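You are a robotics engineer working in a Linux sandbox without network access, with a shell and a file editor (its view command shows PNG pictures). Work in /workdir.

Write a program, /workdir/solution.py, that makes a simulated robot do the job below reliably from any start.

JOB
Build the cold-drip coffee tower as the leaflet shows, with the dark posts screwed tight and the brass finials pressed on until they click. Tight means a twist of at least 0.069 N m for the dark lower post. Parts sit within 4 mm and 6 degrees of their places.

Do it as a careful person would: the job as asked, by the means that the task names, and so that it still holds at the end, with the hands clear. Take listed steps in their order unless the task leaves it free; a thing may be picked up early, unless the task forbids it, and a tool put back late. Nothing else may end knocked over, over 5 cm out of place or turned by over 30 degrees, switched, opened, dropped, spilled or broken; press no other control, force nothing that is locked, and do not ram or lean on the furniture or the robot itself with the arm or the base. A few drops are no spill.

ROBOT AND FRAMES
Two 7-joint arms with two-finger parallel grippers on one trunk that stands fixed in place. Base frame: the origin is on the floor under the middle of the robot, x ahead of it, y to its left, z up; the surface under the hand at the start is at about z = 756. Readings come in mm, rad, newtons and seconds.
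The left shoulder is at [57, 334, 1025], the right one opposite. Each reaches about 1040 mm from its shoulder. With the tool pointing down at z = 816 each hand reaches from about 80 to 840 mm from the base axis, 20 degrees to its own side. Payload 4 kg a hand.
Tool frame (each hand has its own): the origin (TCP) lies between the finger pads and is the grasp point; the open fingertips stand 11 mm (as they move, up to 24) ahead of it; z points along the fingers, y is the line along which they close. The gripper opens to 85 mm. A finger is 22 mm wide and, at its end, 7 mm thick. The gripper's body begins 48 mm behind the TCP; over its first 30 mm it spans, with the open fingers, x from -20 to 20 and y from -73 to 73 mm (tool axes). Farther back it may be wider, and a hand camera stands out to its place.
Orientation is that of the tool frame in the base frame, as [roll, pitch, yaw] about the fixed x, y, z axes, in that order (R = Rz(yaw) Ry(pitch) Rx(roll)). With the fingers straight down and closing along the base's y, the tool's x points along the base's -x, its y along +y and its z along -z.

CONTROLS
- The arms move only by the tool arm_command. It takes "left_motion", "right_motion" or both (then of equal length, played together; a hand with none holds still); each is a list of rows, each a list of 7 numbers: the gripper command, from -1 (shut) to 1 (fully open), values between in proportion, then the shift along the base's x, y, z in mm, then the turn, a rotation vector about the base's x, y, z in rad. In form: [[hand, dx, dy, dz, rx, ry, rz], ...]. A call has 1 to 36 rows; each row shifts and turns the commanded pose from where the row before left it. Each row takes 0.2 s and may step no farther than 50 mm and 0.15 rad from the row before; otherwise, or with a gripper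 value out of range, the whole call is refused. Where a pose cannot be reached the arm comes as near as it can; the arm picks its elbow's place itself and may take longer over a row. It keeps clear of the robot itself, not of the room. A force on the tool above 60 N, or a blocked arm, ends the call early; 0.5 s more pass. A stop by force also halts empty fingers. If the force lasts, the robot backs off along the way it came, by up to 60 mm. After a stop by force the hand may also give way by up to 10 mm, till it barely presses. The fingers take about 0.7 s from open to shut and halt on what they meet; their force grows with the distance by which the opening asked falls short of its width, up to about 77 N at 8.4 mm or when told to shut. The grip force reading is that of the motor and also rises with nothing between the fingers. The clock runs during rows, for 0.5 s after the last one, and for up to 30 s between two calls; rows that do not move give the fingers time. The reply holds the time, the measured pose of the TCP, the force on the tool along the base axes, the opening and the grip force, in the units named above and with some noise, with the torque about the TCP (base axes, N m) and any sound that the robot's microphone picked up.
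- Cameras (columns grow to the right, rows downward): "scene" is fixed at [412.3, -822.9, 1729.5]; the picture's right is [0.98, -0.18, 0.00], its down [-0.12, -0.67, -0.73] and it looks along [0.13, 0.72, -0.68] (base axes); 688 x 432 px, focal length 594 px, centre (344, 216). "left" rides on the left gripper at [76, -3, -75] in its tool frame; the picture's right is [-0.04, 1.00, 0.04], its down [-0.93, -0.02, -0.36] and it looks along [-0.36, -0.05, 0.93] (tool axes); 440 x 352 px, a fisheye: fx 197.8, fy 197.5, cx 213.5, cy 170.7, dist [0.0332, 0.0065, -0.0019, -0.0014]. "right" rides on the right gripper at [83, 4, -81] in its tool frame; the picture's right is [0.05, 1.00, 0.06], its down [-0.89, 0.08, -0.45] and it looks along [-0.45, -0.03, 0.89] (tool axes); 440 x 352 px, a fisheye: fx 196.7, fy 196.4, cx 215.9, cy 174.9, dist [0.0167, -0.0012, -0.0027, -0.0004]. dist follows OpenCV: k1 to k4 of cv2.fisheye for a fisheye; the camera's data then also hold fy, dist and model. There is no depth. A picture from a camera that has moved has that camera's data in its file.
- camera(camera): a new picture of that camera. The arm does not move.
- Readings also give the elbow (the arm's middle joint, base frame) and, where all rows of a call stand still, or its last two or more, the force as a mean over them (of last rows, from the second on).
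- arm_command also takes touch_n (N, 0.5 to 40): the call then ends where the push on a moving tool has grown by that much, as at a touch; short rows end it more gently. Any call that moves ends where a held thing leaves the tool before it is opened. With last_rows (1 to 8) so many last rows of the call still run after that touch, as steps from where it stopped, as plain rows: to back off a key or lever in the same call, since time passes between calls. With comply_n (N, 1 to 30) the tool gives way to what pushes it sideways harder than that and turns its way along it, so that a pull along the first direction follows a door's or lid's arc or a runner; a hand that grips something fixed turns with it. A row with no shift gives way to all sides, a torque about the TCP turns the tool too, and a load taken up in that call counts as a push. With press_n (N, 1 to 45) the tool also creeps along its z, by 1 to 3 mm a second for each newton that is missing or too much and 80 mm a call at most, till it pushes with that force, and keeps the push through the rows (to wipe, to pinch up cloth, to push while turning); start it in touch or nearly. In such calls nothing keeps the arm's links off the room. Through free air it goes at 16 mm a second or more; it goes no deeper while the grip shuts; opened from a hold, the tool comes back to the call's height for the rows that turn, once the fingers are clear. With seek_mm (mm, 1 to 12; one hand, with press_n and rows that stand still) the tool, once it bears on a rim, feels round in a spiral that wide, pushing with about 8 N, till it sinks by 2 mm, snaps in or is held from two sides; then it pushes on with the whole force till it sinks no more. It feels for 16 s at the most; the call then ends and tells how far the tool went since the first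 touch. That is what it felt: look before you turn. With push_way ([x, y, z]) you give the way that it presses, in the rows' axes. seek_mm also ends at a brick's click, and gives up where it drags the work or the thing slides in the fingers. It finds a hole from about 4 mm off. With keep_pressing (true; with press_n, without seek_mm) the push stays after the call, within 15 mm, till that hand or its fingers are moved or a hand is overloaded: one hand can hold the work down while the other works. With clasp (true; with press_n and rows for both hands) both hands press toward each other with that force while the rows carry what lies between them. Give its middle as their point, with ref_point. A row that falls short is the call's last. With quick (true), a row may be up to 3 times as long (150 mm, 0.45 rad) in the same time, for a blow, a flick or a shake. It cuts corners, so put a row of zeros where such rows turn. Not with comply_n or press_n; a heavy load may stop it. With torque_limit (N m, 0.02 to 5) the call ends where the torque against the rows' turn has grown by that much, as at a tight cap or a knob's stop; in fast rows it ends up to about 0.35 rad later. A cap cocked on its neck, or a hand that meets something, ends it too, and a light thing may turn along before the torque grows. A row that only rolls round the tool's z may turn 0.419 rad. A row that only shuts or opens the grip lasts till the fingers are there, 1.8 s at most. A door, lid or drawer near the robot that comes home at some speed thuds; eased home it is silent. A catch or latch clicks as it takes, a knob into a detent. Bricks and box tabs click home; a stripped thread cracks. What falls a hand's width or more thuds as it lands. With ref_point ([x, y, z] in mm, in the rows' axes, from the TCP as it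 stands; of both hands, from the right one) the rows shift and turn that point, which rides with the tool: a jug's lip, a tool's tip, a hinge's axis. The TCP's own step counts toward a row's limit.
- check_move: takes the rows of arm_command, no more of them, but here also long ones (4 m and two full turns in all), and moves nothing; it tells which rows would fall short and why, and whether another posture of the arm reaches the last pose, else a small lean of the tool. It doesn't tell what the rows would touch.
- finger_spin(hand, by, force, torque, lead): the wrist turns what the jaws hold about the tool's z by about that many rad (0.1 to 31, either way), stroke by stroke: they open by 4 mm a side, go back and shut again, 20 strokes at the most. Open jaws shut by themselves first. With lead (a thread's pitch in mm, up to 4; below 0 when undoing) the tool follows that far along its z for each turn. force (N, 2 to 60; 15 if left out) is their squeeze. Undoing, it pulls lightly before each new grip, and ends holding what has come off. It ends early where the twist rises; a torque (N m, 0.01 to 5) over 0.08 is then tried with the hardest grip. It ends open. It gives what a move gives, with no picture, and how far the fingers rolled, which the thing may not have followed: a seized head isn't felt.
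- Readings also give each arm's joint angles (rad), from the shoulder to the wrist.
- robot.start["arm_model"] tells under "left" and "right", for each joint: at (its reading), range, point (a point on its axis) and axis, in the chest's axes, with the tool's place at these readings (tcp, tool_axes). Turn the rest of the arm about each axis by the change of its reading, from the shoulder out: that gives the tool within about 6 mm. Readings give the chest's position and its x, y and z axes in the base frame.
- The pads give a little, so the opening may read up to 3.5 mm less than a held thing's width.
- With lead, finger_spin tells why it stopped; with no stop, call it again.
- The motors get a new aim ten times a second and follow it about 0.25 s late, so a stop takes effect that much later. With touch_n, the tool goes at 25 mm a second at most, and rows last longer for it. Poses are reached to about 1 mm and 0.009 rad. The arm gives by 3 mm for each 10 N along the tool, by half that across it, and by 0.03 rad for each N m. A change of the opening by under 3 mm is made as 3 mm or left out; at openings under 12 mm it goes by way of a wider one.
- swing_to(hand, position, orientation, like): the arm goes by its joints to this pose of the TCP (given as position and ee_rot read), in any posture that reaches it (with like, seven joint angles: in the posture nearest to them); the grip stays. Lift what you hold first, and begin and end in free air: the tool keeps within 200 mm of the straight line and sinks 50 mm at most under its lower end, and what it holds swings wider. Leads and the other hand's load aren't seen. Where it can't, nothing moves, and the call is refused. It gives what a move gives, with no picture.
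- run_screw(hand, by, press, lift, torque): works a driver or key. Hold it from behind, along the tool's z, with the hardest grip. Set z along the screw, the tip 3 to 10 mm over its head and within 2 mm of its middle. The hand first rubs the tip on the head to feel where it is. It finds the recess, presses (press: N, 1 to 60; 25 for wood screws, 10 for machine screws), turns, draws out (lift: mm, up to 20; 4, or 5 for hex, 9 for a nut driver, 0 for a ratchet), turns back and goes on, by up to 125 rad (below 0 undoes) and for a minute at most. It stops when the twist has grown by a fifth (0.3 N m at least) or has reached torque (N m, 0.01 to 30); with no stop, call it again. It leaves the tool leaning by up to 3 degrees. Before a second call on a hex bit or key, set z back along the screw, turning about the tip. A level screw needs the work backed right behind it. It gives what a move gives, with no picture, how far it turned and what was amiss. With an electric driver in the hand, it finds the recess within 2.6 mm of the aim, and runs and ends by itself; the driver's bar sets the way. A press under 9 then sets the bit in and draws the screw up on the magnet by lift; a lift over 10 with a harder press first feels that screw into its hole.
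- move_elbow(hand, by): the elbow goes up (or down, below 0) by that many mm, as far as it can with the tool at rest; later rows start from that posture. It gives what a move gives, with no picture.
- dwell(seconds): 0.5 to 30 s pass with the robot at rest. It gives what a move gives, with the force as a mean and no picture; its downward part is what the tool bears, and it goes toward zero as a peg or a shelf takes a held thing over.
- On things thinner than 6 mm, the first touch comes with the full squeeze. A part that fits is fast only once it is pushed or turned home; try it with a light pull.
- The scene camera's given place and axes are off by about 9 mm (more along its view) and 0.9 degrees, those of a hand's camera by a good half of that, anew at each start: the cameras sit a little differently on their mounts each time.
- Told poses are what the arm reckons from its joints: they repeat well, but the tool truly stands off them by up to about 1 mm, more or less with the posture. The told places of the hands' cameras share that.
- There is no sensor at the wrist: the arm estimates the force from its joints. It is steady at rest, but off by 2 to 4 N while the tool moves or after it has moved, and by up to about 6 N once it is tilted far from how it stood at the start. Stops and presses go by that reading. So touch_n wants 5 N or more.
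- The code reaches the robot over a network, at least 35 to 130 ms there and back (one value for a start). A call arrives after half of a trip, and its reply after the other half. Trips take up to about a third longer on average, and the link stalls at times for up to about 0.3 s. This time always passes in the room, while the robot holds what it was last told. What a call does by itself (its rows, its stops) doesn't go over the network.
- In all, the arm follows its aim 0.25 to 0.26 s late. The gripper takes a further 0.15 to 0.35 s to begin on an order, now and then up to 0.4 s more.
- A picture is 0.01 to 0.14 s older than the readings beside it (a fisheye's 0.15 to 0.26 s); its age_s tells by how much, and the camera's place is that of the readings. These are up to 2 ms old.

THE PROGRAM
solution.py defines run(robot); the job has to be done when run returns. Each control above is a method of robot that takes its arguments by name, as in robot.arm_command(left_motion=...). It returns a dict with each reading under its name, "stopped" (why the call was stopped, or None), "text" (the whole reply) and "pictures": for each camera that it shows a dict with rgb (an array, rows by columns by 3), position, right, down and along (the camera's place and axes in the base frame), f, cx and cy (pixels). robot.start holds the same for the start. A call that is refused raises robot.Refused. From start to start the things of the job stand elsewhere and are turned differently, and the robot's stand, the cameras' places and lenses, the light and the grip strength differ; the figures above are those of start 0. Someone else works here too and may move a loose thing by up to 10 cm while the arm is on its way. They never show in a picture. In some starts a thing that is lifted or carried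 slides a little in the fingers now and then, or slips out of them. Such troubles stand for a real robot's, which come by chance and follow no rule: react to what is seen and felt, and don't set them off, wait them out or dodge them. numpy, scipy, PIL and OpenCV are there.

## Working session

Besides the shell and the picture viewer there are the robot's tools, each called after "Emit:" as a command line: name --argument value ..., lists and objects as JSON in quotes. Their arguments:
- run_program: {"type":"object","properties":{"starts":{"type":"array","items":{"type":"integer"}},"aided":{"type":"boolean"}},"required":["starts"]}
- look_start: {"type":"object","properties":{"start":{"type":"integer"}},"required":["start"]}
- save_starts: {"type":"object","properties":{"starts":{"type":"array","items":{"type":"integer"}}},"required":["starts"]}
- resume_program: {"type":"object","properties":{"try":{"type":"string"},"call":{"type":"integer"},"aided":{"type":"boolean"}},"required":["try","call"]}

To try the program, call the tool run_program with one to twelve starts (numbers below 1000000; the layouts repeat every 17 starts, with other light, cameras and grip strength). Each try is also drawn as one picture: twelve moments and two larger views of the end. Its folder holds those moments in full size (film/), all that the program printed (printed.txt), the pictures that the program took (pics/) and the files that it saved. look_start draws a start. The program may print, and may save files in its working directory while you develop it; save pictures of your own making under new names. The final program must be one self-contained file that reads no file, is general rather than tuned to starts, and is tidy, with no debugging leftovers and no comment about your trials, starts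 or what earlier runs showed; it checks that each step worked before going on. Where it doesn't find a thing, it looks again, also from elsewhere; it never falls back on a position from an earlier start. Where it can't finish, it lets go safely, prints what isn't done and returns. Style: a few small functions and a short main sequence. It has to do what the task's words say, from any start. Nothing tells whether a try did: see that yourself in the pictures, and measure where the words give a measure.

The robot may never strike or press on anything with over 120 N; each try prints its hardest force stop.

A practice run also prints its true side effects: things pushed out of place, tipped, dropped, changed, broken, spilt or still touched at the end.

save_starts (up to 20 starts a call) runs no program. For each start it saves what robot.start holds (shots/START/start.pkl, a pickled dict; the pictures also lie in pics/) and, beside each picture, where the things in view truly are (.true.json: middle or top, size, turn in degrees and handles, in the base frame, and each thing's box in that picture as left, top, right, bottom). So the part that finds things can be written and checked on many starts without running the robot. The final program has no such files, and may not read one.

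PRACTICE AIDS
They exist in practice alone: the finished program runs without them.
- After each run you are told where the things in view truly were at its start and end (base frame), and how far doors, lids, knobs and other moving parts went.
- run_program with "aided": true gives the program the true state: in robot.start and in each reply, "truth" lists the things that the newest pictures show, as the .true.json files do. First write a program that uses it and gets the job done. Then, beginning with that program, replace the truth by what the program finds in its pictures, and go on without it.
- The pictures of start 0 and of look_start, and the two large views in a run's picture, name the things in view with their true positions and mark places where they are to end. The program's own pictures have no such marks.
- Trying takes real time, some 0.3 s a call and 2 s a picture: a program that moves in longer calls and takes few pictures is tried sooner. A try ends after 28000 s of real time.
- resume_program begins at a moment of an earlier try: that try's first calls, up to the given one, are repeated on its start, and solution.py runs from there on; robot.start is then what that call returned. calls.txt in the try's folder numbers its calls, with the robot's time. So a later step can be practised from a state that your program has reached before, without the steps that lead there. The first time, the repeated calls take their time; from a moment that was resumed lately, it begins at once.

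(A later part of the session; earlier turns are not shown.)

Emit:
run_program --starts '[17,1,2,3,4,5,6,7,8]' --aided true

```text
start 17: the program ran to its end; ended at 124 s after 125 calls; force stops 0; side effects: none; picture: runs/009_start17/film.png
truly, at the start (base frame, mm): tower base middle [593.0, 133.0, 786.0], turned -78.0 degrees; pale upper post middle [604.0, -50.0, 835.0], turned -129.0 degrees; pale upper post middle [626.0, -118.0, 835.0], turned 119.0 degrees; pale upper post middle [631.0, -172.0, 835.0], turned -73.0 degrees; round shelf middle [645.0, 338.0, 785.0], turned -78.0 degrees; round shelf middle [459.0, 419.0, 785.0], turned 155.0 degrees; small glass carafe middle [467.0, 268.0, 809.0], turned -78.0 degrees; china funnel middle [761.0, -85.0, 781.0], turned -117.0 degrees; glass brew chamber middle [709.0, 203.0, 810.0], turned -100.0 degrees; lift-out filter middle [770.0, -18.0, 817.0], turned 135.0 degrees; glass water globe middle [646.0, 499.0, 815.0], turned -78.0 degrees; globe lid middle [670.0, -66.0, 783.0], turned -101.0 degrees; dark lower post middle [543.0, -53.0, 843.0], turned 112.0 degrees; brass finial middle [829.0, -139.0, 780.0], turned 96.0 degrees; dark lower post middle [535.0, -127.0, 843.0], turned 48.0 degrees; brass finial middle [685.0, -143.0, 780.0], turned -178.0 degrees
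truly, at the end (base frame, mm): tower base middle [593.0, 133.0, 786.0], turned -78.0 degrees; pale upper post middle [604.0, -50.0, 835.0], turned -129.0 degrees; pale upper post middle [626.0, -118.0, 835.0], turned 119.0 degrees; pale upper post middle [631.0, -172.0, 835.0], turned -73.0 degrees; round shelf middle [645.0, 338.0, 785.0], turned -78.0 degrees; round shelf middle [459.0, 419.0, 785.0], turned 155.0 degrees; small glass carafe middle [467.0, 268.0, 809.0], turned -78.0 degrees; china funnel middle [761.0, -85.0, 781.0], turned -117.0 degrees; glass brew chamber middle [709.0, 203.0, 810.0], turned -100.0 degrees; lift-out filter middle [770.0, -18.0, 817.0], turned 135.0 degrees; glass water globe middle [646.0, 499.0, 815.0], turned -78.0 degrees; globe lid middle [670.0, -66.0, 783.0], turned -101.0 degrees; dark lower post middle [543.0, -53.0, 843.0], turned 112.0 degrees; brass finial middle [829.0, -139.0, 780.0], turned 96.0 degrees; dark lower post middle [535.0, -127.0, 843.0], turned 48.0 degrees; brass finial middle [685.0, -143.0, 780.0], turned -178.0 degrees
SHORT [ 1.8 -2.4 -3.2] : [[1.0, 0.0, 0.0], [0.0, 1.0, 0.0], [0.0, 0.0, 1.0]]
SHORT [ -0.8 -14.6  -0.5] : [[1.0, 0.0, 0.0], [0.0, 1.0, 0.0], [0.0, 0.0, 1.0]]
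SHORT [-60.8 -44.6  -0.1] : [[1.0, 0.0, 0.0], [0.0, 1.0, 0.0], [0.0, 0.0, 1.0]]
SHORT [-4.080e+01 -1.246e+02 -1.000e-01] : [[1.0, 0.0, 0.0], [0.0, 1.0, 0.0], [0.0, 0.0, 1.0]]
SHORT [-0.7 15.4 -1. ] : [[1.0, 0.0, 0.0], [0.0, 1.0, 0.0], [0.0, 0.0, 1.0]]
SHORT [-60.9  45.5  -0.7] : [[1.0, 0.0, 0.0], [0.0, 1.0, 0.0], [0.0, 0.0, 1.0]]
SHORT [-40.9 125.5  -0.7] : [[1.0, 0.0, 0.0], [0.0, 1.0, 0.0], [0.0, 0.0, 1.0]]
1
[[-0.3 -0.3  0.5  0.4  0.4  0.4  1.   2.   1.9  0.8  0.9  0.9]
 [-0.1  0.   0.1  0.1  0.1  0.   1.   0.6  0.7  0.9  0.9  1. ]
 [ 0.7  0.8  0.8  0.8  0.8  0.8  0.9  0.8  0.6  0.7  0.8  0.8]
 [-4.3 -4.3 -4.3 -4.3 -4.3 -4.3 -4.3 -4.3 -4.3 -4.3 -4.3 -4.3]
 [-2.5 -2.5 -2.5 -2.5 -2.5 -2.5 -2.5 -2.5 -2.5 -2.5 -2.5 -2.5]
 [-3.  -3.  -3.  -3.  -3.  -3.  -3.  -3.  -3.  -3.  -3.  -3. ]]
2
[[ 0.   0.   0.   0.   0.   0.   0.5  0.5  0.5  0.5  0.5 -0.2]
 [-0.1  0.  -0.1 -0.1  0.  -0.1  0.9  0.8  0.8  0.8  0.8 -0.2]
 [ 0.   0.   0.   0.   0.   0.   0.1  0.3  0.2  0.2  0.2  0.2]
 [ 0.   0.   0.   0.   0.   0.   0.   0.   0.   0.   0.   0. ]
 [ 0.   0.   0.   0.   0.   0.   0.   0.   0.   0.   0.   0. ]
 [ 0.   0.   0.   0.   0.   0.   0.   0.   0.   0.   0.   0. ]]
3
[[ 0.   0.   0.   0.   0.1  0.1  0.1  0.1  0.1  0.1  0.1  0.1]
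 [ 0.1  0.1  0.2  0.1  0.  -0.1  0.  -0.1  0.  -0.1  0.  -0.1]
 [-0.1 -0.1 -0.1 -0.1  1.   0.9  0.9  0.9  0.9  0.9  0.9  0.9]
 [ 0.   0.   0.   0.   0.   0.   0.   0.   0.   0.   0.   0. ]
 [ 0.   0.   0.   0.   0.   0.   0.   0.   0.   0.   0.   0. ]
 [ 0.   0.   0.   0.   0.   0.   0.   0.   0.   0.   0.   0. ]]
4
[[ 0.   0.   0.   0.   0.   0.   0.   0.   0.   0.   0.1 -0.1]
 [ 0.   0.1  0.   0.   0.   0.   0.   0.2  0.1  0.   0.1  0.3]
 [ 0.   0.   0.   0.2  0.   0.1  0.1 -0.7 -0.2 -0.2 -0.3 -0.4]
 [ 0.   0.   0.   9.6  9.6  9.6  9.6 17.5 15.7 15.7  7.8  7.8]
 [ 0.   0.   0.  -2.8 -2.8 -2.8 -2.8  1.7  0.7  0.7  4.5  4.5]
 [ 0.   0.   0.  -0.  -0.  -0.  -0.   1.9  1.9  1.9  1.   1. ]]
6
[[ 0.   0.   0.   0.   0.   0.   0.   0.   0.   0.   0.   0.1]
 [ 0.  -0.1  0.   0.   0.  -0.1 -0.1  0.   0.   0.   0.   0. ]
 [-0.1 -0.1 -0.2 -0.1 -0.1  0.  -0.1 -0.1 -0.1 -0.1 -0.1 -0.1]
 [ 0.  -0.  -0.  -0.  -0.  -0.  -0.  -0.  -0.  -0.  -0.  -0. ]
 [ 0.  -0.  -0.  -0.  -0.   0.   0.   0.   0.   0.   0.  -0. ]
 [ 0.   9.   9.   9.   9.  18.  18.  18.  18.  18.  18.   9. ]]

start 1: the program ran to its end; ended at 87 s after 64 calls; force stops 0; side effects: none; picture: runs/009_start1/film.png
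truly, at the start (base frame, mm): tower base middle [555.0, 215.0, 785.0], turned -77.0 degrees; pale upper post middle [567.0, 56.0, 831.0], turned -77.0 degrees; pale upper post middle [583.0, 19.0, 831.0], turned -126.0 degrees; pale upper post middle [601.0, -66.0, 831.0], turned -130.0 degrees; round shelf middle [601.0, 406.0, 784.0], turned -77.0 degrees; round shelf middle [453.0, 490.0, 784.0], turned 118.0 degrees; small glass carafe middle [436.0, 339.0, 806.0], turned -77.0 degrees; china funnel middle [712.0, 18.0, 780.0], turned 136.0 degrees; glass brew chamber middle [657.0, 49.0, 808.0], turned 151.0 degrees; lift-out filter middle [807.0, -14.0, 803.0], turned -8.0 degrees; glass water globe middle [601.0, 556.0, 812.0], turned -77.0 degrees; globe lid middle [739.0, -100.0, 782.0], turned 120.0 degrees; dark lower post middle [495.0, 40.0, 839.0], turned -77.0 degrees; brass finial middle [502.0, -138.0, 780.0], turned -21.0 degrees; dark lower post middle [483.0, -4.0, 839.0], turned -107.0 degrees; brass finial middle [640.0, -63.0, 780.0], turned -124.0 degrees
truly, at the end (base frame, mm): tower base middle [555.0, 215.0, 785.0], turned -77.0 degrees; pale upper post middle [567.0, 56.0, 831.0], turned -77.0 degrees; pale upper post middle [583.0, 19.0, 831.0], turned -126.0 degrees; pale upper post middle [601.0, -66.0, 831.0], turned -130.0 degrees; round shelf middle [601.0, 406.0, 784.0], turned -77.0 degrees; round shelf middle [453.0, 490.0, 784.0], turned 118.0 degrees; small glass carafe middle [436.0, 339.0, 806.0], turned -77.0 degrees; china funnel middle [712.0, 18.0, 780.0], turned 136.0 degrees; glass brew chamber middle [657.0, 49.0, 808.0], turned 151.0 degrees; lift-out filter middle [807.0, -14.0, 803.0], turned -8.0 degrees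; glass water globe middle [601.0, 556.0, 812.0], turned -77.0 degrees; globe lid middle [739.0, -100.0, 782.0], turned 120.0 degrees; dark lower post middle [495.0, 40.0, 839.0], turned -77.0 degrees; brass finial middle [502.0, -138.0, 780.0], turned -21.0 degrees; dark lower post middle [483.0, -4.0, 839.0], turned -107.0 degrees; brass finial middle [640.0, -63.0, 780.0], turned -124.0 degrees

start 2: the program ran to its end; ended at 76 s after 64 calls; force stops 0; side effects: none; picture: runs/009_start2/film.png
truly, at the start (base frame, mm): tower base middle [624.0, -32.0, 778.0], turned -100.0 degrees; pale upper post middle [575.0, -183.0, 824.0], turned -100.0 degrees; pale upper post middle [574.0, -250.0, 824.0], turned -102.0 degrees; pale upper post middle [564.0, -302.0, 824.0], turned -96.0 degrees; round shelf middle [740.0, 126.0, 778.0], turned -100.0 degrees; round shelf middle [601.0, 266.0, 778.0], turned -2.0 degrees; small glass carafe middle [563.0, 128.0, 800.0], turned -100.0 degrees; china funnel middle [614.0, -293.0, 774.0], turned -122.0 degrees; glass brew chamber middle [689.0, -241.0, 801.0], turned -47.0 degrees; lift-out filter middle [467.0, -352.0, 807.0], turned -85.0 degrees; glass water globe middle [799.0, 264.0, 806.0], turned -100.0 degrees; globe lid middle [664.0, -379.0, 776.0], turned -148.0 degrees; dark lower post middle [502.0, -171.0, 832.0], turned -100.0 degrees; brass finial middle [764.0, -331.0, 762.0], turned 46.0 degrees; dark lower post middle [507.0, -225.0, 832.0], turned -77.0 degrees; brass finial middle [418.0, -321.0, 762.0], turned -165.0 degrees
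truly, at the end (base frame, mm): tower base middle [624.0, -32.0, 778.0], turned -100.0 degrees; pale upper post middle [575.0, -183.0, 824.0], turned -100.0 degrees; pale upper post middle [574.0, -250.0, 824.0], turned -102.0 degrees; pale upper post middle [564.0, -302.0, 824.0], turned -96.0 degrees; round shelf middle [740.0, 126.0, 778.0], turned -100.0 degrees; round shelf middle [601.0, 266.0, 778.0], turned -2.0 degrees; small glass carafe middle [563.0, 128.0, 800.0], turned -100.0 degrees; china funnel middle [614.0, -293.0, 774.0], turned -122.0 degrees; glass brew chamber middle [689.0, -241.0, 801.0], turned -47.0 degrees; lift-out filter middle [467.0, -352.0, 807.0], turned -85.0 degrees; glass water globe middle [799.0, 264.0, 806.0], turned -100.0 degrees; globe lid middle [664.0, -379.0, 776.0], turned -148.0 degrees; dark lower post middle [502.0, -171.0, 832.0], turned -100.0 degrees; brass finial middle [764.0, -331.0, 762.0], turned 46.0 degrees; dark lower post middle [507.0, -225.0, 832.0], turned -77.0 degrees; brass finial middle [418.0, -321.0, 762.0], turned -165.0 degrees
SHORT [ 4.7  4.6 -5.9] : [[1.0, 0.0, 0.0], [0.0, 1.0, 0.0], [0.0, 0.0, 1.0]]
SHORT [-0.1 16.6 -0.1] : [[1.0, 0.0, 0.0], [0.0, 1.0, 0.0], [0.0, 0.0, 1.0]]
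SHORT [-6.01000000e+01  4.69000000e+01 -9.09494702e-13] : [[1.0, 0.0, 0.0], [0.0, 1.0, 0.0], [0.0, 0.0, 1.0]]
SHORT [-40.1 126.9   0. ] : [[1.0, 0.0, 0.0], [0.0, 1.0, 0.0], [0.0, 0.0, 1.0]]

start 3: the program ran to its end; ended at 84 s after 64 calls; force stops 0; side effects: none; picture: runs/009_start3/film.png
truly, at the start (base frame, mm): tower base middle [495.0, 94.0, 774.0], turned -89.0 degrees; pale upper post middle [470.0, -88.0, 821.0], turned -81.0 degrees; pale upper post middle [450.0, -125.0, 821.0], turned -139.0 degrees; pale upper post middle [494.0, -175.0, 821.0], turned 0.0 degrees; round shelf middle [584.0, 277.0, 773.0], turned -89.0 degrees; round shelf middle [438.0, 372.0, 773.0], turned -59.0 degrees; small glass carafe middle [402.0, 246.0, 796.0], turned -89.0 degrees; china funnel middle [517.0, -249.0, 769.0], turned 24.0 degrees; glass brew chamber middle [640.0, 71.0, 797.0], turned -170.0 degrees; lift-out filter middle [419.0, -238.0, 803.0], turned -58.0 degrees; glass water globe middle [617.0, 429.0, 802.0], turned -89.0 degrees; globe lid middle [647.0, -177.0, 771.0], turned -110.0 degrees; dark lower post middle [397.0, -70.0, 829.0], turned -89.0 degrees; brass finial middle [363.0, -206.0, 769.0], turned -83.0 degrees; dark lower post middle [401.0, -105.0, 829.0], turned 11.0 degrees; brass finial middle [477.0, -276.0, 769.0], turned -4.0 degrees
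truly, at the end (base frame, mm): tower base middle [495.0, 94.0, 774.0], turned -89.0 degrees; pale upper post middle [470.0, -88.0, 821.0], turned -81.0 degrees; pale upper post middle [450.0, -125.0, 821.0], turned -139.0 degrees; pale upper post middle [494.0, -175.0, 821.0], turned 0.0 degrees; round shelf middle [584.0, 277.0, 773.0], turned -89.0 degrees; round shelf middle [438.0, 372.0, 773.0], turned -59.0 degrees; small glass carafe middle [402.0, 246.0, 796.0], turned -89.0 degrees; china funnel middle [517.0, -249.0, 769.0], turned 24.0 degrees; glass brew chamber middle [640.0, 71.0, 797.0], turned -170.0 degrees; lift-out filter middle [419.0, -238.0, 803.0], turned -58.0 degrees; glass water globe middle [617.0, 429.0, 802.0], turned -89.0 degrees; globe lid middle [647.0, -177.0, 771.0], turned -110.0 degrees; dark lower post middle [397.0, -70.0, 829.0], turned -89.0 degrees; brass finial middle [363.0, -206.0, 769.0], turned -83.0 degrees; dark lower post middle [401.0, -105.0, 829.0], turned 11.0 degrees; brass finial middle [477.0, -276.0, 769.0], turned -4.0 degrees

start 4: the program ran to its end; ended at 81 s after 64 calls; force stops 0; side effects: none; picture: runs/009_start4/film.png
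truly, at the start (base frame, mm): tower base middle [619.0, 118.0, 779.0], turned -83.0 degrees; pale upper post middle [605.0, -56.0, 827.0], turned -14.0 degrees; pale upper post middle [630.0, -95.0, 827.0], turned 45.0 degrees; pale upper post middle [615.0, -183.0, 827.0], turned 157.0 degrees; round shelf middle [687.0, 314.0, 778.0], turned -83.0 degrees; round shelf middle [508.0, 413.0, 778.0], turned -153.0 degrees; small glass carafe middle [507.0, 261.0, 801.0], turned -83.0 degrees; china funnel middle [855.0, -144.0, 762.0], turned 5.0 degrees; glass brew chamber middle [792.0, 41.0, 803.0], turned -73.0 degrees; lift-out filter middle [514.0, -165.0, 809.0], turned 7.0 degrees; glass water globe middle [703.0, 472.0, 808.0], turned -83.0 degrees; globe lid middle [737.0, -52.0, 776.0], turned 15.0 degrees; dark lower post middle [524.0, -64.0, 836.0], turned 153.0 degrees; brass finial middle [661.0, -167.0, 773.0], turned -139.0 degrees; dark lower post middle [548.0, -135.0, 836.0], turned -177.0 degrees; brass finial middle [749.0, -135.0, 773.0], turned -81.0 degrees
truly, at the end (base frame, mm): tower base middle [619.0, 118.0, 779.0], turned -83.0 degrees; pale upper post middle [605.0, -56.0, 827.0], turned -14.0 degrees; pale upper post middle [630.0, -95.0, 827.0], turned 45.0 degrees; pale upper post middle [615.0, -183.0, 827.0], turned 157.0 degrees; round shelf middle [687.0, 314.0, 778.0], turned -83.0 degrees; round shelf middle [508.0, 413.0, 778.0], turned -153.0 degrees; small glass carafe middle [507.0, 261.0, 801.0], turned -83.0 degrees; china funnel middle [855.0, -144.0, 762.0], turned 5.0 degrees; glass brew chamber middle [792.0, 41.0, 803.0], turned -73.0 degrees; lift-out filter middle [514.0, -165.0, 809.0], turned 7.0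 degrees; glass water globe middle [703.0, 472.0, 808.0], turned -83.0 degrees; globe lid middle [737.0, -52.0, 776.0], turned 15.0 degrees; dark lower post middle [524.0, -64.0, 836.0], turned 153.0 degrees; brass finial middle [661.0, -167.0, 773.0], turned -139.0 degrees; dark lower post middle [548.0, -135.0, 836.0], turned -177.0 degrees; brass finial middle [749.0, -135.0, 773.0], turned -81.0 degrees

start 5: the program ran to its end; ended at 77 s after 64 calls; force stops 0; side effects: none; picture: runs/009_start5/film.png
truly, at the start (base frame, mm): tower base middle [487.0, 72.0, 778.0], turned -93.0 degrees; pale upper post middle [440.0, -114.0, 827.0], turned 40.0 degrees; pale upper post middle [444.0, -168.0, 827.0], turned 170.0 degrees; pale upper post middle [456.0, -200.0, 827.0], turned 121.0 degrees; round shelf middle [591.0, 255.0, 777.0], turned -93.0 degrees; round shelf middle [421.0, 375.0, 777.0], turned -146.0 degrees; small glass carafe middle [401.0, 235.0, 801.0], turned -93.0 degrees; china funnel middle [672.0, -215.0, 767.0], turned -116.0 degrees; glass brew chamber middle [575.0, -85.0, 803.0], turned 78.0 degrees; lift-out filter middle [442.0, -294.0, 809.0], turned 88.0 degrees; glass water globe middle [636.0, 409.0, 808.0], turned -93.0 degrees; globe lid middle [578.0, -308.0, 775.0], turned 91.0 degrees; dark lower post middle [366.0, -113.0, 836.0], turned 171.0 degrees; brass finial middle [314.0, -159.0, 761.0], turned 109.0 degrees; dark lower post middle [350.0, -155.0, 836.0], turned 114.0 degrees; brass finial middle [608.0, -133.0, 773.0], turned -152.0 degrees
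truly, at the end (base frame, mm): tower base middle [487.0, 72.0, 778.0], turned -93.0 degrees; pale upper post middle [440.0, -114.0, 827.0], turned 40.0 degrees; pale upper post middle [444.0, -168.0, 827.0], turned 170.0 degrees; pale upper post middle [456.0, -200.0, 827.0], turned 121.0 degrees; round shelf middle [591.0, 255.0, 777.0], turned -93.0 degrees; round shelf middle [421.0, 375.0, 777.0], turned -146.0 degrees; small glass carafe middle [401.0, 235.0, 801.0], turned -93.0 degrees; china funnel middle [672.0, -215.0, 767.0], turned -116.0 degrees; glass brew chamber middle [575.0, -85.0, 803.0], turned 78.0 degrees; lift-out filter middle [442.0, -294.0, 809.0], turned 88.0 degrees; glass water globe middle [636.0, 409.0, 808.0], turned -93.0 degrees; globe lid middle [578.0, -308.0, 775.0], turned 91.0 degrees; dark lower post middle [366.0, -113.0, 836.0], turned 171.0 degrees; brass finial middle [314.0, -159.0, 761.0], turned 109.0 degrees; dark lower post middle [350.0, -155.0, 836.0], turned 114.0 degrees; brass finial middle [608.0, -133.0, 773.0], turned -152.0 degrees

start 6: the program ran to its end; ended at 82 s after 64 calls; force stops 0; side effects: none; picture: runs/009_start6/film.png
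truly, at the start (base frame, mm): tower base middle [561.0, 142.0, 773.0], turned -88.0 degrees; pale upper post middle [554.0, -36.0, 821.0], turned 125.0 degrees; pale upper post middle [544.0, -94.0, 821.0], turned 30.0 degrees; pale upper post middle [524.0, -144.0, 821.0], turned -103.0 degrees; round shelf middle [647.0, 328.0, 772.0], turned -88.0 degrees; round shelf middle [492.0, 425.0, 772.0], turned -24.0 degrees; small glass carafe middle [465.0, 293.0, 795.0], turned -88.0 degrees; china funnel middle [741.0, -134.0, 768.0], turned 166.0 degrees; glass brew chamber middle [688.0, 38.0, 797.0], turned -25.0 degrees; lift-out filter middle [661.0, -76.0, 803.0], turned 153.0 degrees; glass water globe middle [677.0, 482.0, 802.0], turned -88.0 degrees; globe lid middle [680.0, -197.0, 770.0], turned -167.0 degrees; dark lower post middle [444.0, -38.0, 829.0], turned -83.0 degrees; brass finial middle [596.0, -146.0, 768.0], turned -44.0 degrees; dark lower post middle [458.0, -74.0, 829.0], turned -86.0 degrees; brass finial middle [495.0, -221.0, 768.0], turned -105.0 degrees
truly, at the end (base frame, mm): tower base middle [561.0, 142.0, 773.0], turned -88.0 degrees; pale upper post middle [554.0, -36.0, 821.0], turned 125.0 degrees; pale upper post middle [544.0, -94.0, 821.0], turned 30.0 degrees; pale upper post middle [524.0, -144.0, 821.0], turned -103.0 degrees; round shelf middle [647.0, 328.0, 772.0], turned -88.0 degrees; round shelf middle [492.0, 425.0, 772.0], turned -24.0 degrees; small glass carafe middle [465.0, 293.0, 795.0], turned -88.0 degrees; china funnel middle [741.0, -134.0, 768.0], turned 166.0 degrees; glass brew chamber middle [688.0, 38.0, 797.0], turned -25.0 degrees; lift-out filter middle [661.0, -76.0, 803.0], turned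 153.0 degrees; glass water globe middle [677.0, 482.0, 802.0], turned -88.0 degrees; globe lid middle [680.0, -197.0, 770.0], turned -167.0 degrees; dark lower post middle [444.0, -38.0, 829.0], turned -83.0 degrees; brass finial middle [596.0, -146.0, 768.0], turned -44.0 degrees; dark lower post middle [458.0, -74.0, 829.0], turned -86.0 degrees; brass finial middle [495.0, -221.0, 768.0], turned -105.0 degrees

start 7: the program ran to its end; ended at 86 s after 64 calls; force stops 0; side effects: none; picture: runs/009_start7/film.png
truly, at the start (base frame, mm): tower base middle [557.0, 137.0, 775.0], turned -81.0 degrees; pale upper post middle [560.0, -24.0, 822.0], turned -81.0 degrees; pale upper post middle [570.0, -66.0, 822.0], turned 153.0 degrees; pale upper post middle [570.0, -146.0, 822.0], turned 144.0 degrees; round shelf middle [616.0, 327.0, 774.0], turned -81.0 degrees; round shelf middle [449.0, 422.0, 774.0], turned 77.0 degrees; small glass carafe middle [445.0, 271.0, 797.0], turned -81.0 degrees; china funnel middle [601.0, -200.0, 771.0], turned -29.0 degrees; glass brew chamber middle [697.0, 90.0, 798.0], turned 159.0 degrees; lift-out filter middle [796.0, -87.0, 793.0], turned -38.0 degrees; glass water globe middle [626.0, 479.0, 803.0], turned -81.0 degrees; globe lid middle [734.0, -153.0, 772.0], turned 166.0 degrees; dark lower post middle [486.0, -36.0, 830.0], turned -81.0 degrees; brass finial middle [469.0, -99.0, 770.0], turned -174.0 degrees; dark lower post middle [502.0, -104.0, 830.0], turned -113.0 degrees; brass finial middle [529.0, -89.0, 770.0], turned -76.0 degrees
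truly, at the end (base frame, mm): tower base middle [557.0, 137.0, 775.0], turned -81.0 degrees; pale upper post middle [560.0, -24.0, 822.0], turned -81.0 degrees; pale upper post middle [570.0, -66.0, 822.0], turned 153.0 degrees; pale upper post middle [570.0, -146.0, 822.0], turned 144.0 degrees; round shelf middle [616.0, 327.0, 774.0], turned -81.0 degrees; round shelf middle [449.0, 422.0, 774.0], turned 77.0 degrees; small glass carafe middle [445.0, 271.0, 797.0], turned -81.0 degrees; china funnel middle [601.0, -200.0, 771.0], turned -29.0 degrees; glass brew chamber middle [697.0, 90.0, 798.0], turned 159.0 degrees; lift-out filter middle [796.0, -87.0, 793.0], turned -38.0 degrees; glass water globe middle [626.0, 479.0, 803.0], turned -81.0 degrees; globe lid middle [734.0, -153.0, 772.0], turned 166.0 degrees; dark lower post middle [486.0, -36.0, 830.0], turned -81.0 degrees; brass finial middle [469.0, -99.0, 770.0], turned -174.0 degrees; dark lower post middle [502.0, -104.0, 830.0], turned -113.0 degrees; brass finial middle [529.0, -89.0, 770.0], turned -76.0 degrees

start 8: the program ran to its end; ended at 75 s after 64 calls; force stops 0; side effects: none; picture: runs/009_start8/film.png
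truly, at the start (base frame, mm): tower base middle [622.0, -114.0, 789.0], turned -95.0 degrees; pale upper post middle [586.0, -270.0, 836.0], turned -95.0 degrees; pale upper post middle [569.0, -323.0, 836.0], turned 79.0 degrees; pale upper post middle [561.0, -361.0, 836.0], turned 53.0 degrees; round shelf middle [725.0, 55.0, 788.0], turned -95.0 degrees; round shelf middle [586.0, 193.0, 788.0], turned -162.0 degrees; small glass carafe middle [546.0, 42.0, 811.0], turned -95.0 degrees; china funnel middle [663.0, -344.0, 785.0], turned 37.0 degrees; glass brew chamber middle [822.0, -202.0, 802.0], turned -85.0 degrees; lift-out filter middle [621.0, -466.0, 818.0], turned 93.0 degrees; glass water globe middle [772.0, 199.0, 817.0], turned -95.0 degrees; globe lid middle [701.0, -438.0, 787.0], turned -77.0 degrees; dark lower post middle [511.0, -264.0, 843.0], turned -95.0 degrees; brass finial middle [614.0, -304.0, 784.0], turned 157.0 degrees; dark lower post middle [501.0, -310.0, 843.0], turned -38.0 degrees; brass finial middle [723.0, -312.0, 784.0], turned -112.0 degrees
truly, at the end (base frame, mm): tower base middle [622.0, -114.0, 789.0], turned -95.0 degrees; pale upper post middle [586.0, -270.0, 836.0], turned -95.0 degrees; pale upper post middle [569.0, -323.0, 836.0], turned 79.0 degrees; pale upper post middle [561.0, -361.0, 836.0], turned 53.0 degrees; round shelf middle [725.0, 55.0, 788.0], turned -95.0 degrees; round shelf middle [586.0, 193.0, 788.0], turned -162.0 degrees; small glass carafe middle [546.0, 42.0, 811.0], turned -95.0 degrees; china funnel middle [663.0, -344.0, 785.0], turned 37.0 degrees; glass brew chamber middle [822.0, -202.0, 802.0], turned -85.0 degrees; lift-out filter middle [621.0, -466.0, 818.0], turned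 93.0 degrees; glass water globe middle [772.0, 199.0, 817.0], turned -95.0 degrees; globe lid middle [701.0, -438.0, 787.0], turned -77.0 degrees; dark lower post middle [511.0, -264.0, 843.0], turned -95.0 degrees; brass finial middle [614.0, -304.0, 784.0], turned 157.0 degrees; dark lower post middle [501.0, -310.0, 843.0], turned -38.0 degrees; brass finial middle [723.0, -312.0, 784.0], turned -112.0 degrees
SHORT [ 3.5  3.  -4.8] : [[1.0, 0.0, 0.0], [0.0, 1.0, 0.0], [0.0, 0.0, 1.0]]
SHORT [ 0.3 15.2 -0.3] : [[1.0, 0.0, 0.0], [0.0, 1.0, 0.0], [0.0, 0.0, 1.0]]
SHORT [-59.7  45.5   0.1] : [[1.0, 0.0, 0.0], [0.0, 1.0, 0.0], [0.0, 0.0, 1.0]]
SHORT [-3.970e+01  1.255e+02  1.000e-01] : [[1.0, 0.0, 0.0], [0.0, 1.0, 0.0], [0.0, 0.0, 1.0]]
```

```bash
cd /workdir; cat runs/*start17/printed.txt | head -5
```

```text
SHORT [ 1.8 -2.4 -3.2] : [[1.0, 0.0, 0.0], [0.0, 1.0, 0.0], [0.0, 0.0, 1.0]]
SHORT [ -0.8 -14.6  -0.5] : [[1.0, 0.0, 0.0], [0.0, 1.0, 0.0], [0.0, 0.0, 1.0]]
SHORT [-60.8 -44.6  -0.1] : [[1.0, 0.0, 0.0], [0.0, 1.0, 0.0], [0.0, 0.0, 1.0]]
SHORT [-4.080e+01 -1.246e+02 -1.000e-01] : [[1.0, 0.0, 0.0], [0.0, 1.0, 0.0], [0.0, 0.0, 1.0]]
SHORT [-0.7 15.4 -1. ] : [[1.0, 0.0, 0.0], [0.0, 1.0, 0.0], [0.0, 0.0, 1.0]]
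```

```bash
cd /workdir
python3 -c "
import pickle
for s in (17,2):
    P=pickle.load(open(f'runs/009_start{s}/pics.pkl','rb'))['pics']
    for p in P[:7]+P[10:14]: print(s,p['side'],p['r'][p['side']+'_position'],p['r'][p['side']+'_joint angles'],p['r'][p['side']+'_elbow'])
"
```

```text
17 left [499.4, 230.0, 1030.3] [0.942, 0.536, 1.183, 1.497, -0.501, 1.442, -3.061] [197.0, 158.2, 1384.0]
17 left [539.9, 99.9, 1000.5] [1.541, 0.881, 1.674, 1.765, -0.918, 1.007, -3.056] [82.3, 2.0, 1287.0]
17 left [539.2, 105.4, 1000.0] [1.178, 1.531, 2.464, 1.662, -1.518, 1.995, -3.058] [235.9, -52.0, 1037.9]
17 left [539.2, 105.4, 999.9] [1.178, 1.531, 2.464, 1.662, -1.518, 1.995, -3.058] [235.9, -51.9, 1036.9]
17 left [539.2, 105.4, 999.9] [1.178, 1.531, 2.464, 1.662, -1.518, 1.995, -3.058] [235.9, -51.9, 1036.9]
17 left [538.8, 248.9, 1000.7] [0.799, 0.89, 1.6, 1.48, -1.033, 1.766, -0.869] [298.9, 101.0, 1284.9]
17 left [555.4, 400.2, 1008.3] [0.552, 0.897, 1.576, 1.372, -0.909, 1.702, -0.532] [350.2, 165.9, 1283.1]
17 right [499.6, -230.7, 1029.5] [1.004, 0.937, 1.815, 1.496, -0.932, 1.815, -2.662] [255.0, -47.9, 1269.1]
17 right [539.4, -100.5, 1000.2] [1.447, 1.208, 2.025, 1.756, -1.248, 1.421, -2.859] [122.9, 61.0, 1168.9]
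17 right [539.1, -104.5, 999.4] [1.162, 1.55, 2.496, 1.66, -1.539, 2.026, -3.061] [242.1, 49.9, 1030.1]
17 right [539.1, -104.5, 999.3] [1.162, 1.55, 2.496, 1.66, -1.539, 2.026, -3.061] [242.1, 49.9, 1030.1]
2 left [499.9, 229.5, 1030.7] [0.115, 0.365, -0.154, 1.461, 0.054, 1.321, 2.695] [208.9, 318.0, 1417.9]
2 left [539.5, 99.0, 1000.8] [0.689, 0.342, 0.035, 1.731, 0.536, 0.775, 1.972] [173.1, 244.1, 1421.2]
2 left [539.7, 120.3, 1000.3] [0.606, 0.604, 0.201, 1.183, 0.044, 1.435, 1.133] [259.8, 198.0, 1369.9]
2 left [599.1, 150.4, 1000.7] [0.785, 0.368, 0.559, 1.747, -0.227, 0.567, 0.028] [173.9, 224.9, 1416.0]
2 left [579.4, 230.1, 1000.6] [0.492, 0.588, 0.552, 1.26, -0.302, 1.374, 0.038] [270.9, 224.1, 1373.0]
2 left [539.7, 249.7, 1000.6] [0.606, 0.546, 0.904, 1.468, -0.599, 1.391, -1.21] [248.0, 210.0, 1382.0]
2 left [690.3, 230.2, 1002.9] [0.375, 0.934, 0.801, 0.639, -0.618, 1.717, -1.321] [380.0, 212.1, 1271.1]
2 right [500.0, -229.2, 1030.7] [1.012, 0.941, 1.822, 1.494, -0.934, 1.815, -2.672] [253.1, -45.9, 1268.0]
2 right [540.1, -99.3, 1000.6] [1.449, 1.216, 2.03, 1.758, -1.255, 1.419, -2.859] [123.1, 61.9, 1166.2]
2 right [539.9, -103.1, 1000.1] [1.211, 1.503, 2.412, 1.651, -1.478, 1.937, -3.061] [222.9, 57.9, 1048.9]
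2 right [539.9, -103.1, 1000.0] [1.211, 1.503, 2.412, 1.651, -1.478, 1.937, -3.061] [222.9, 57.9, 1048.9]
```

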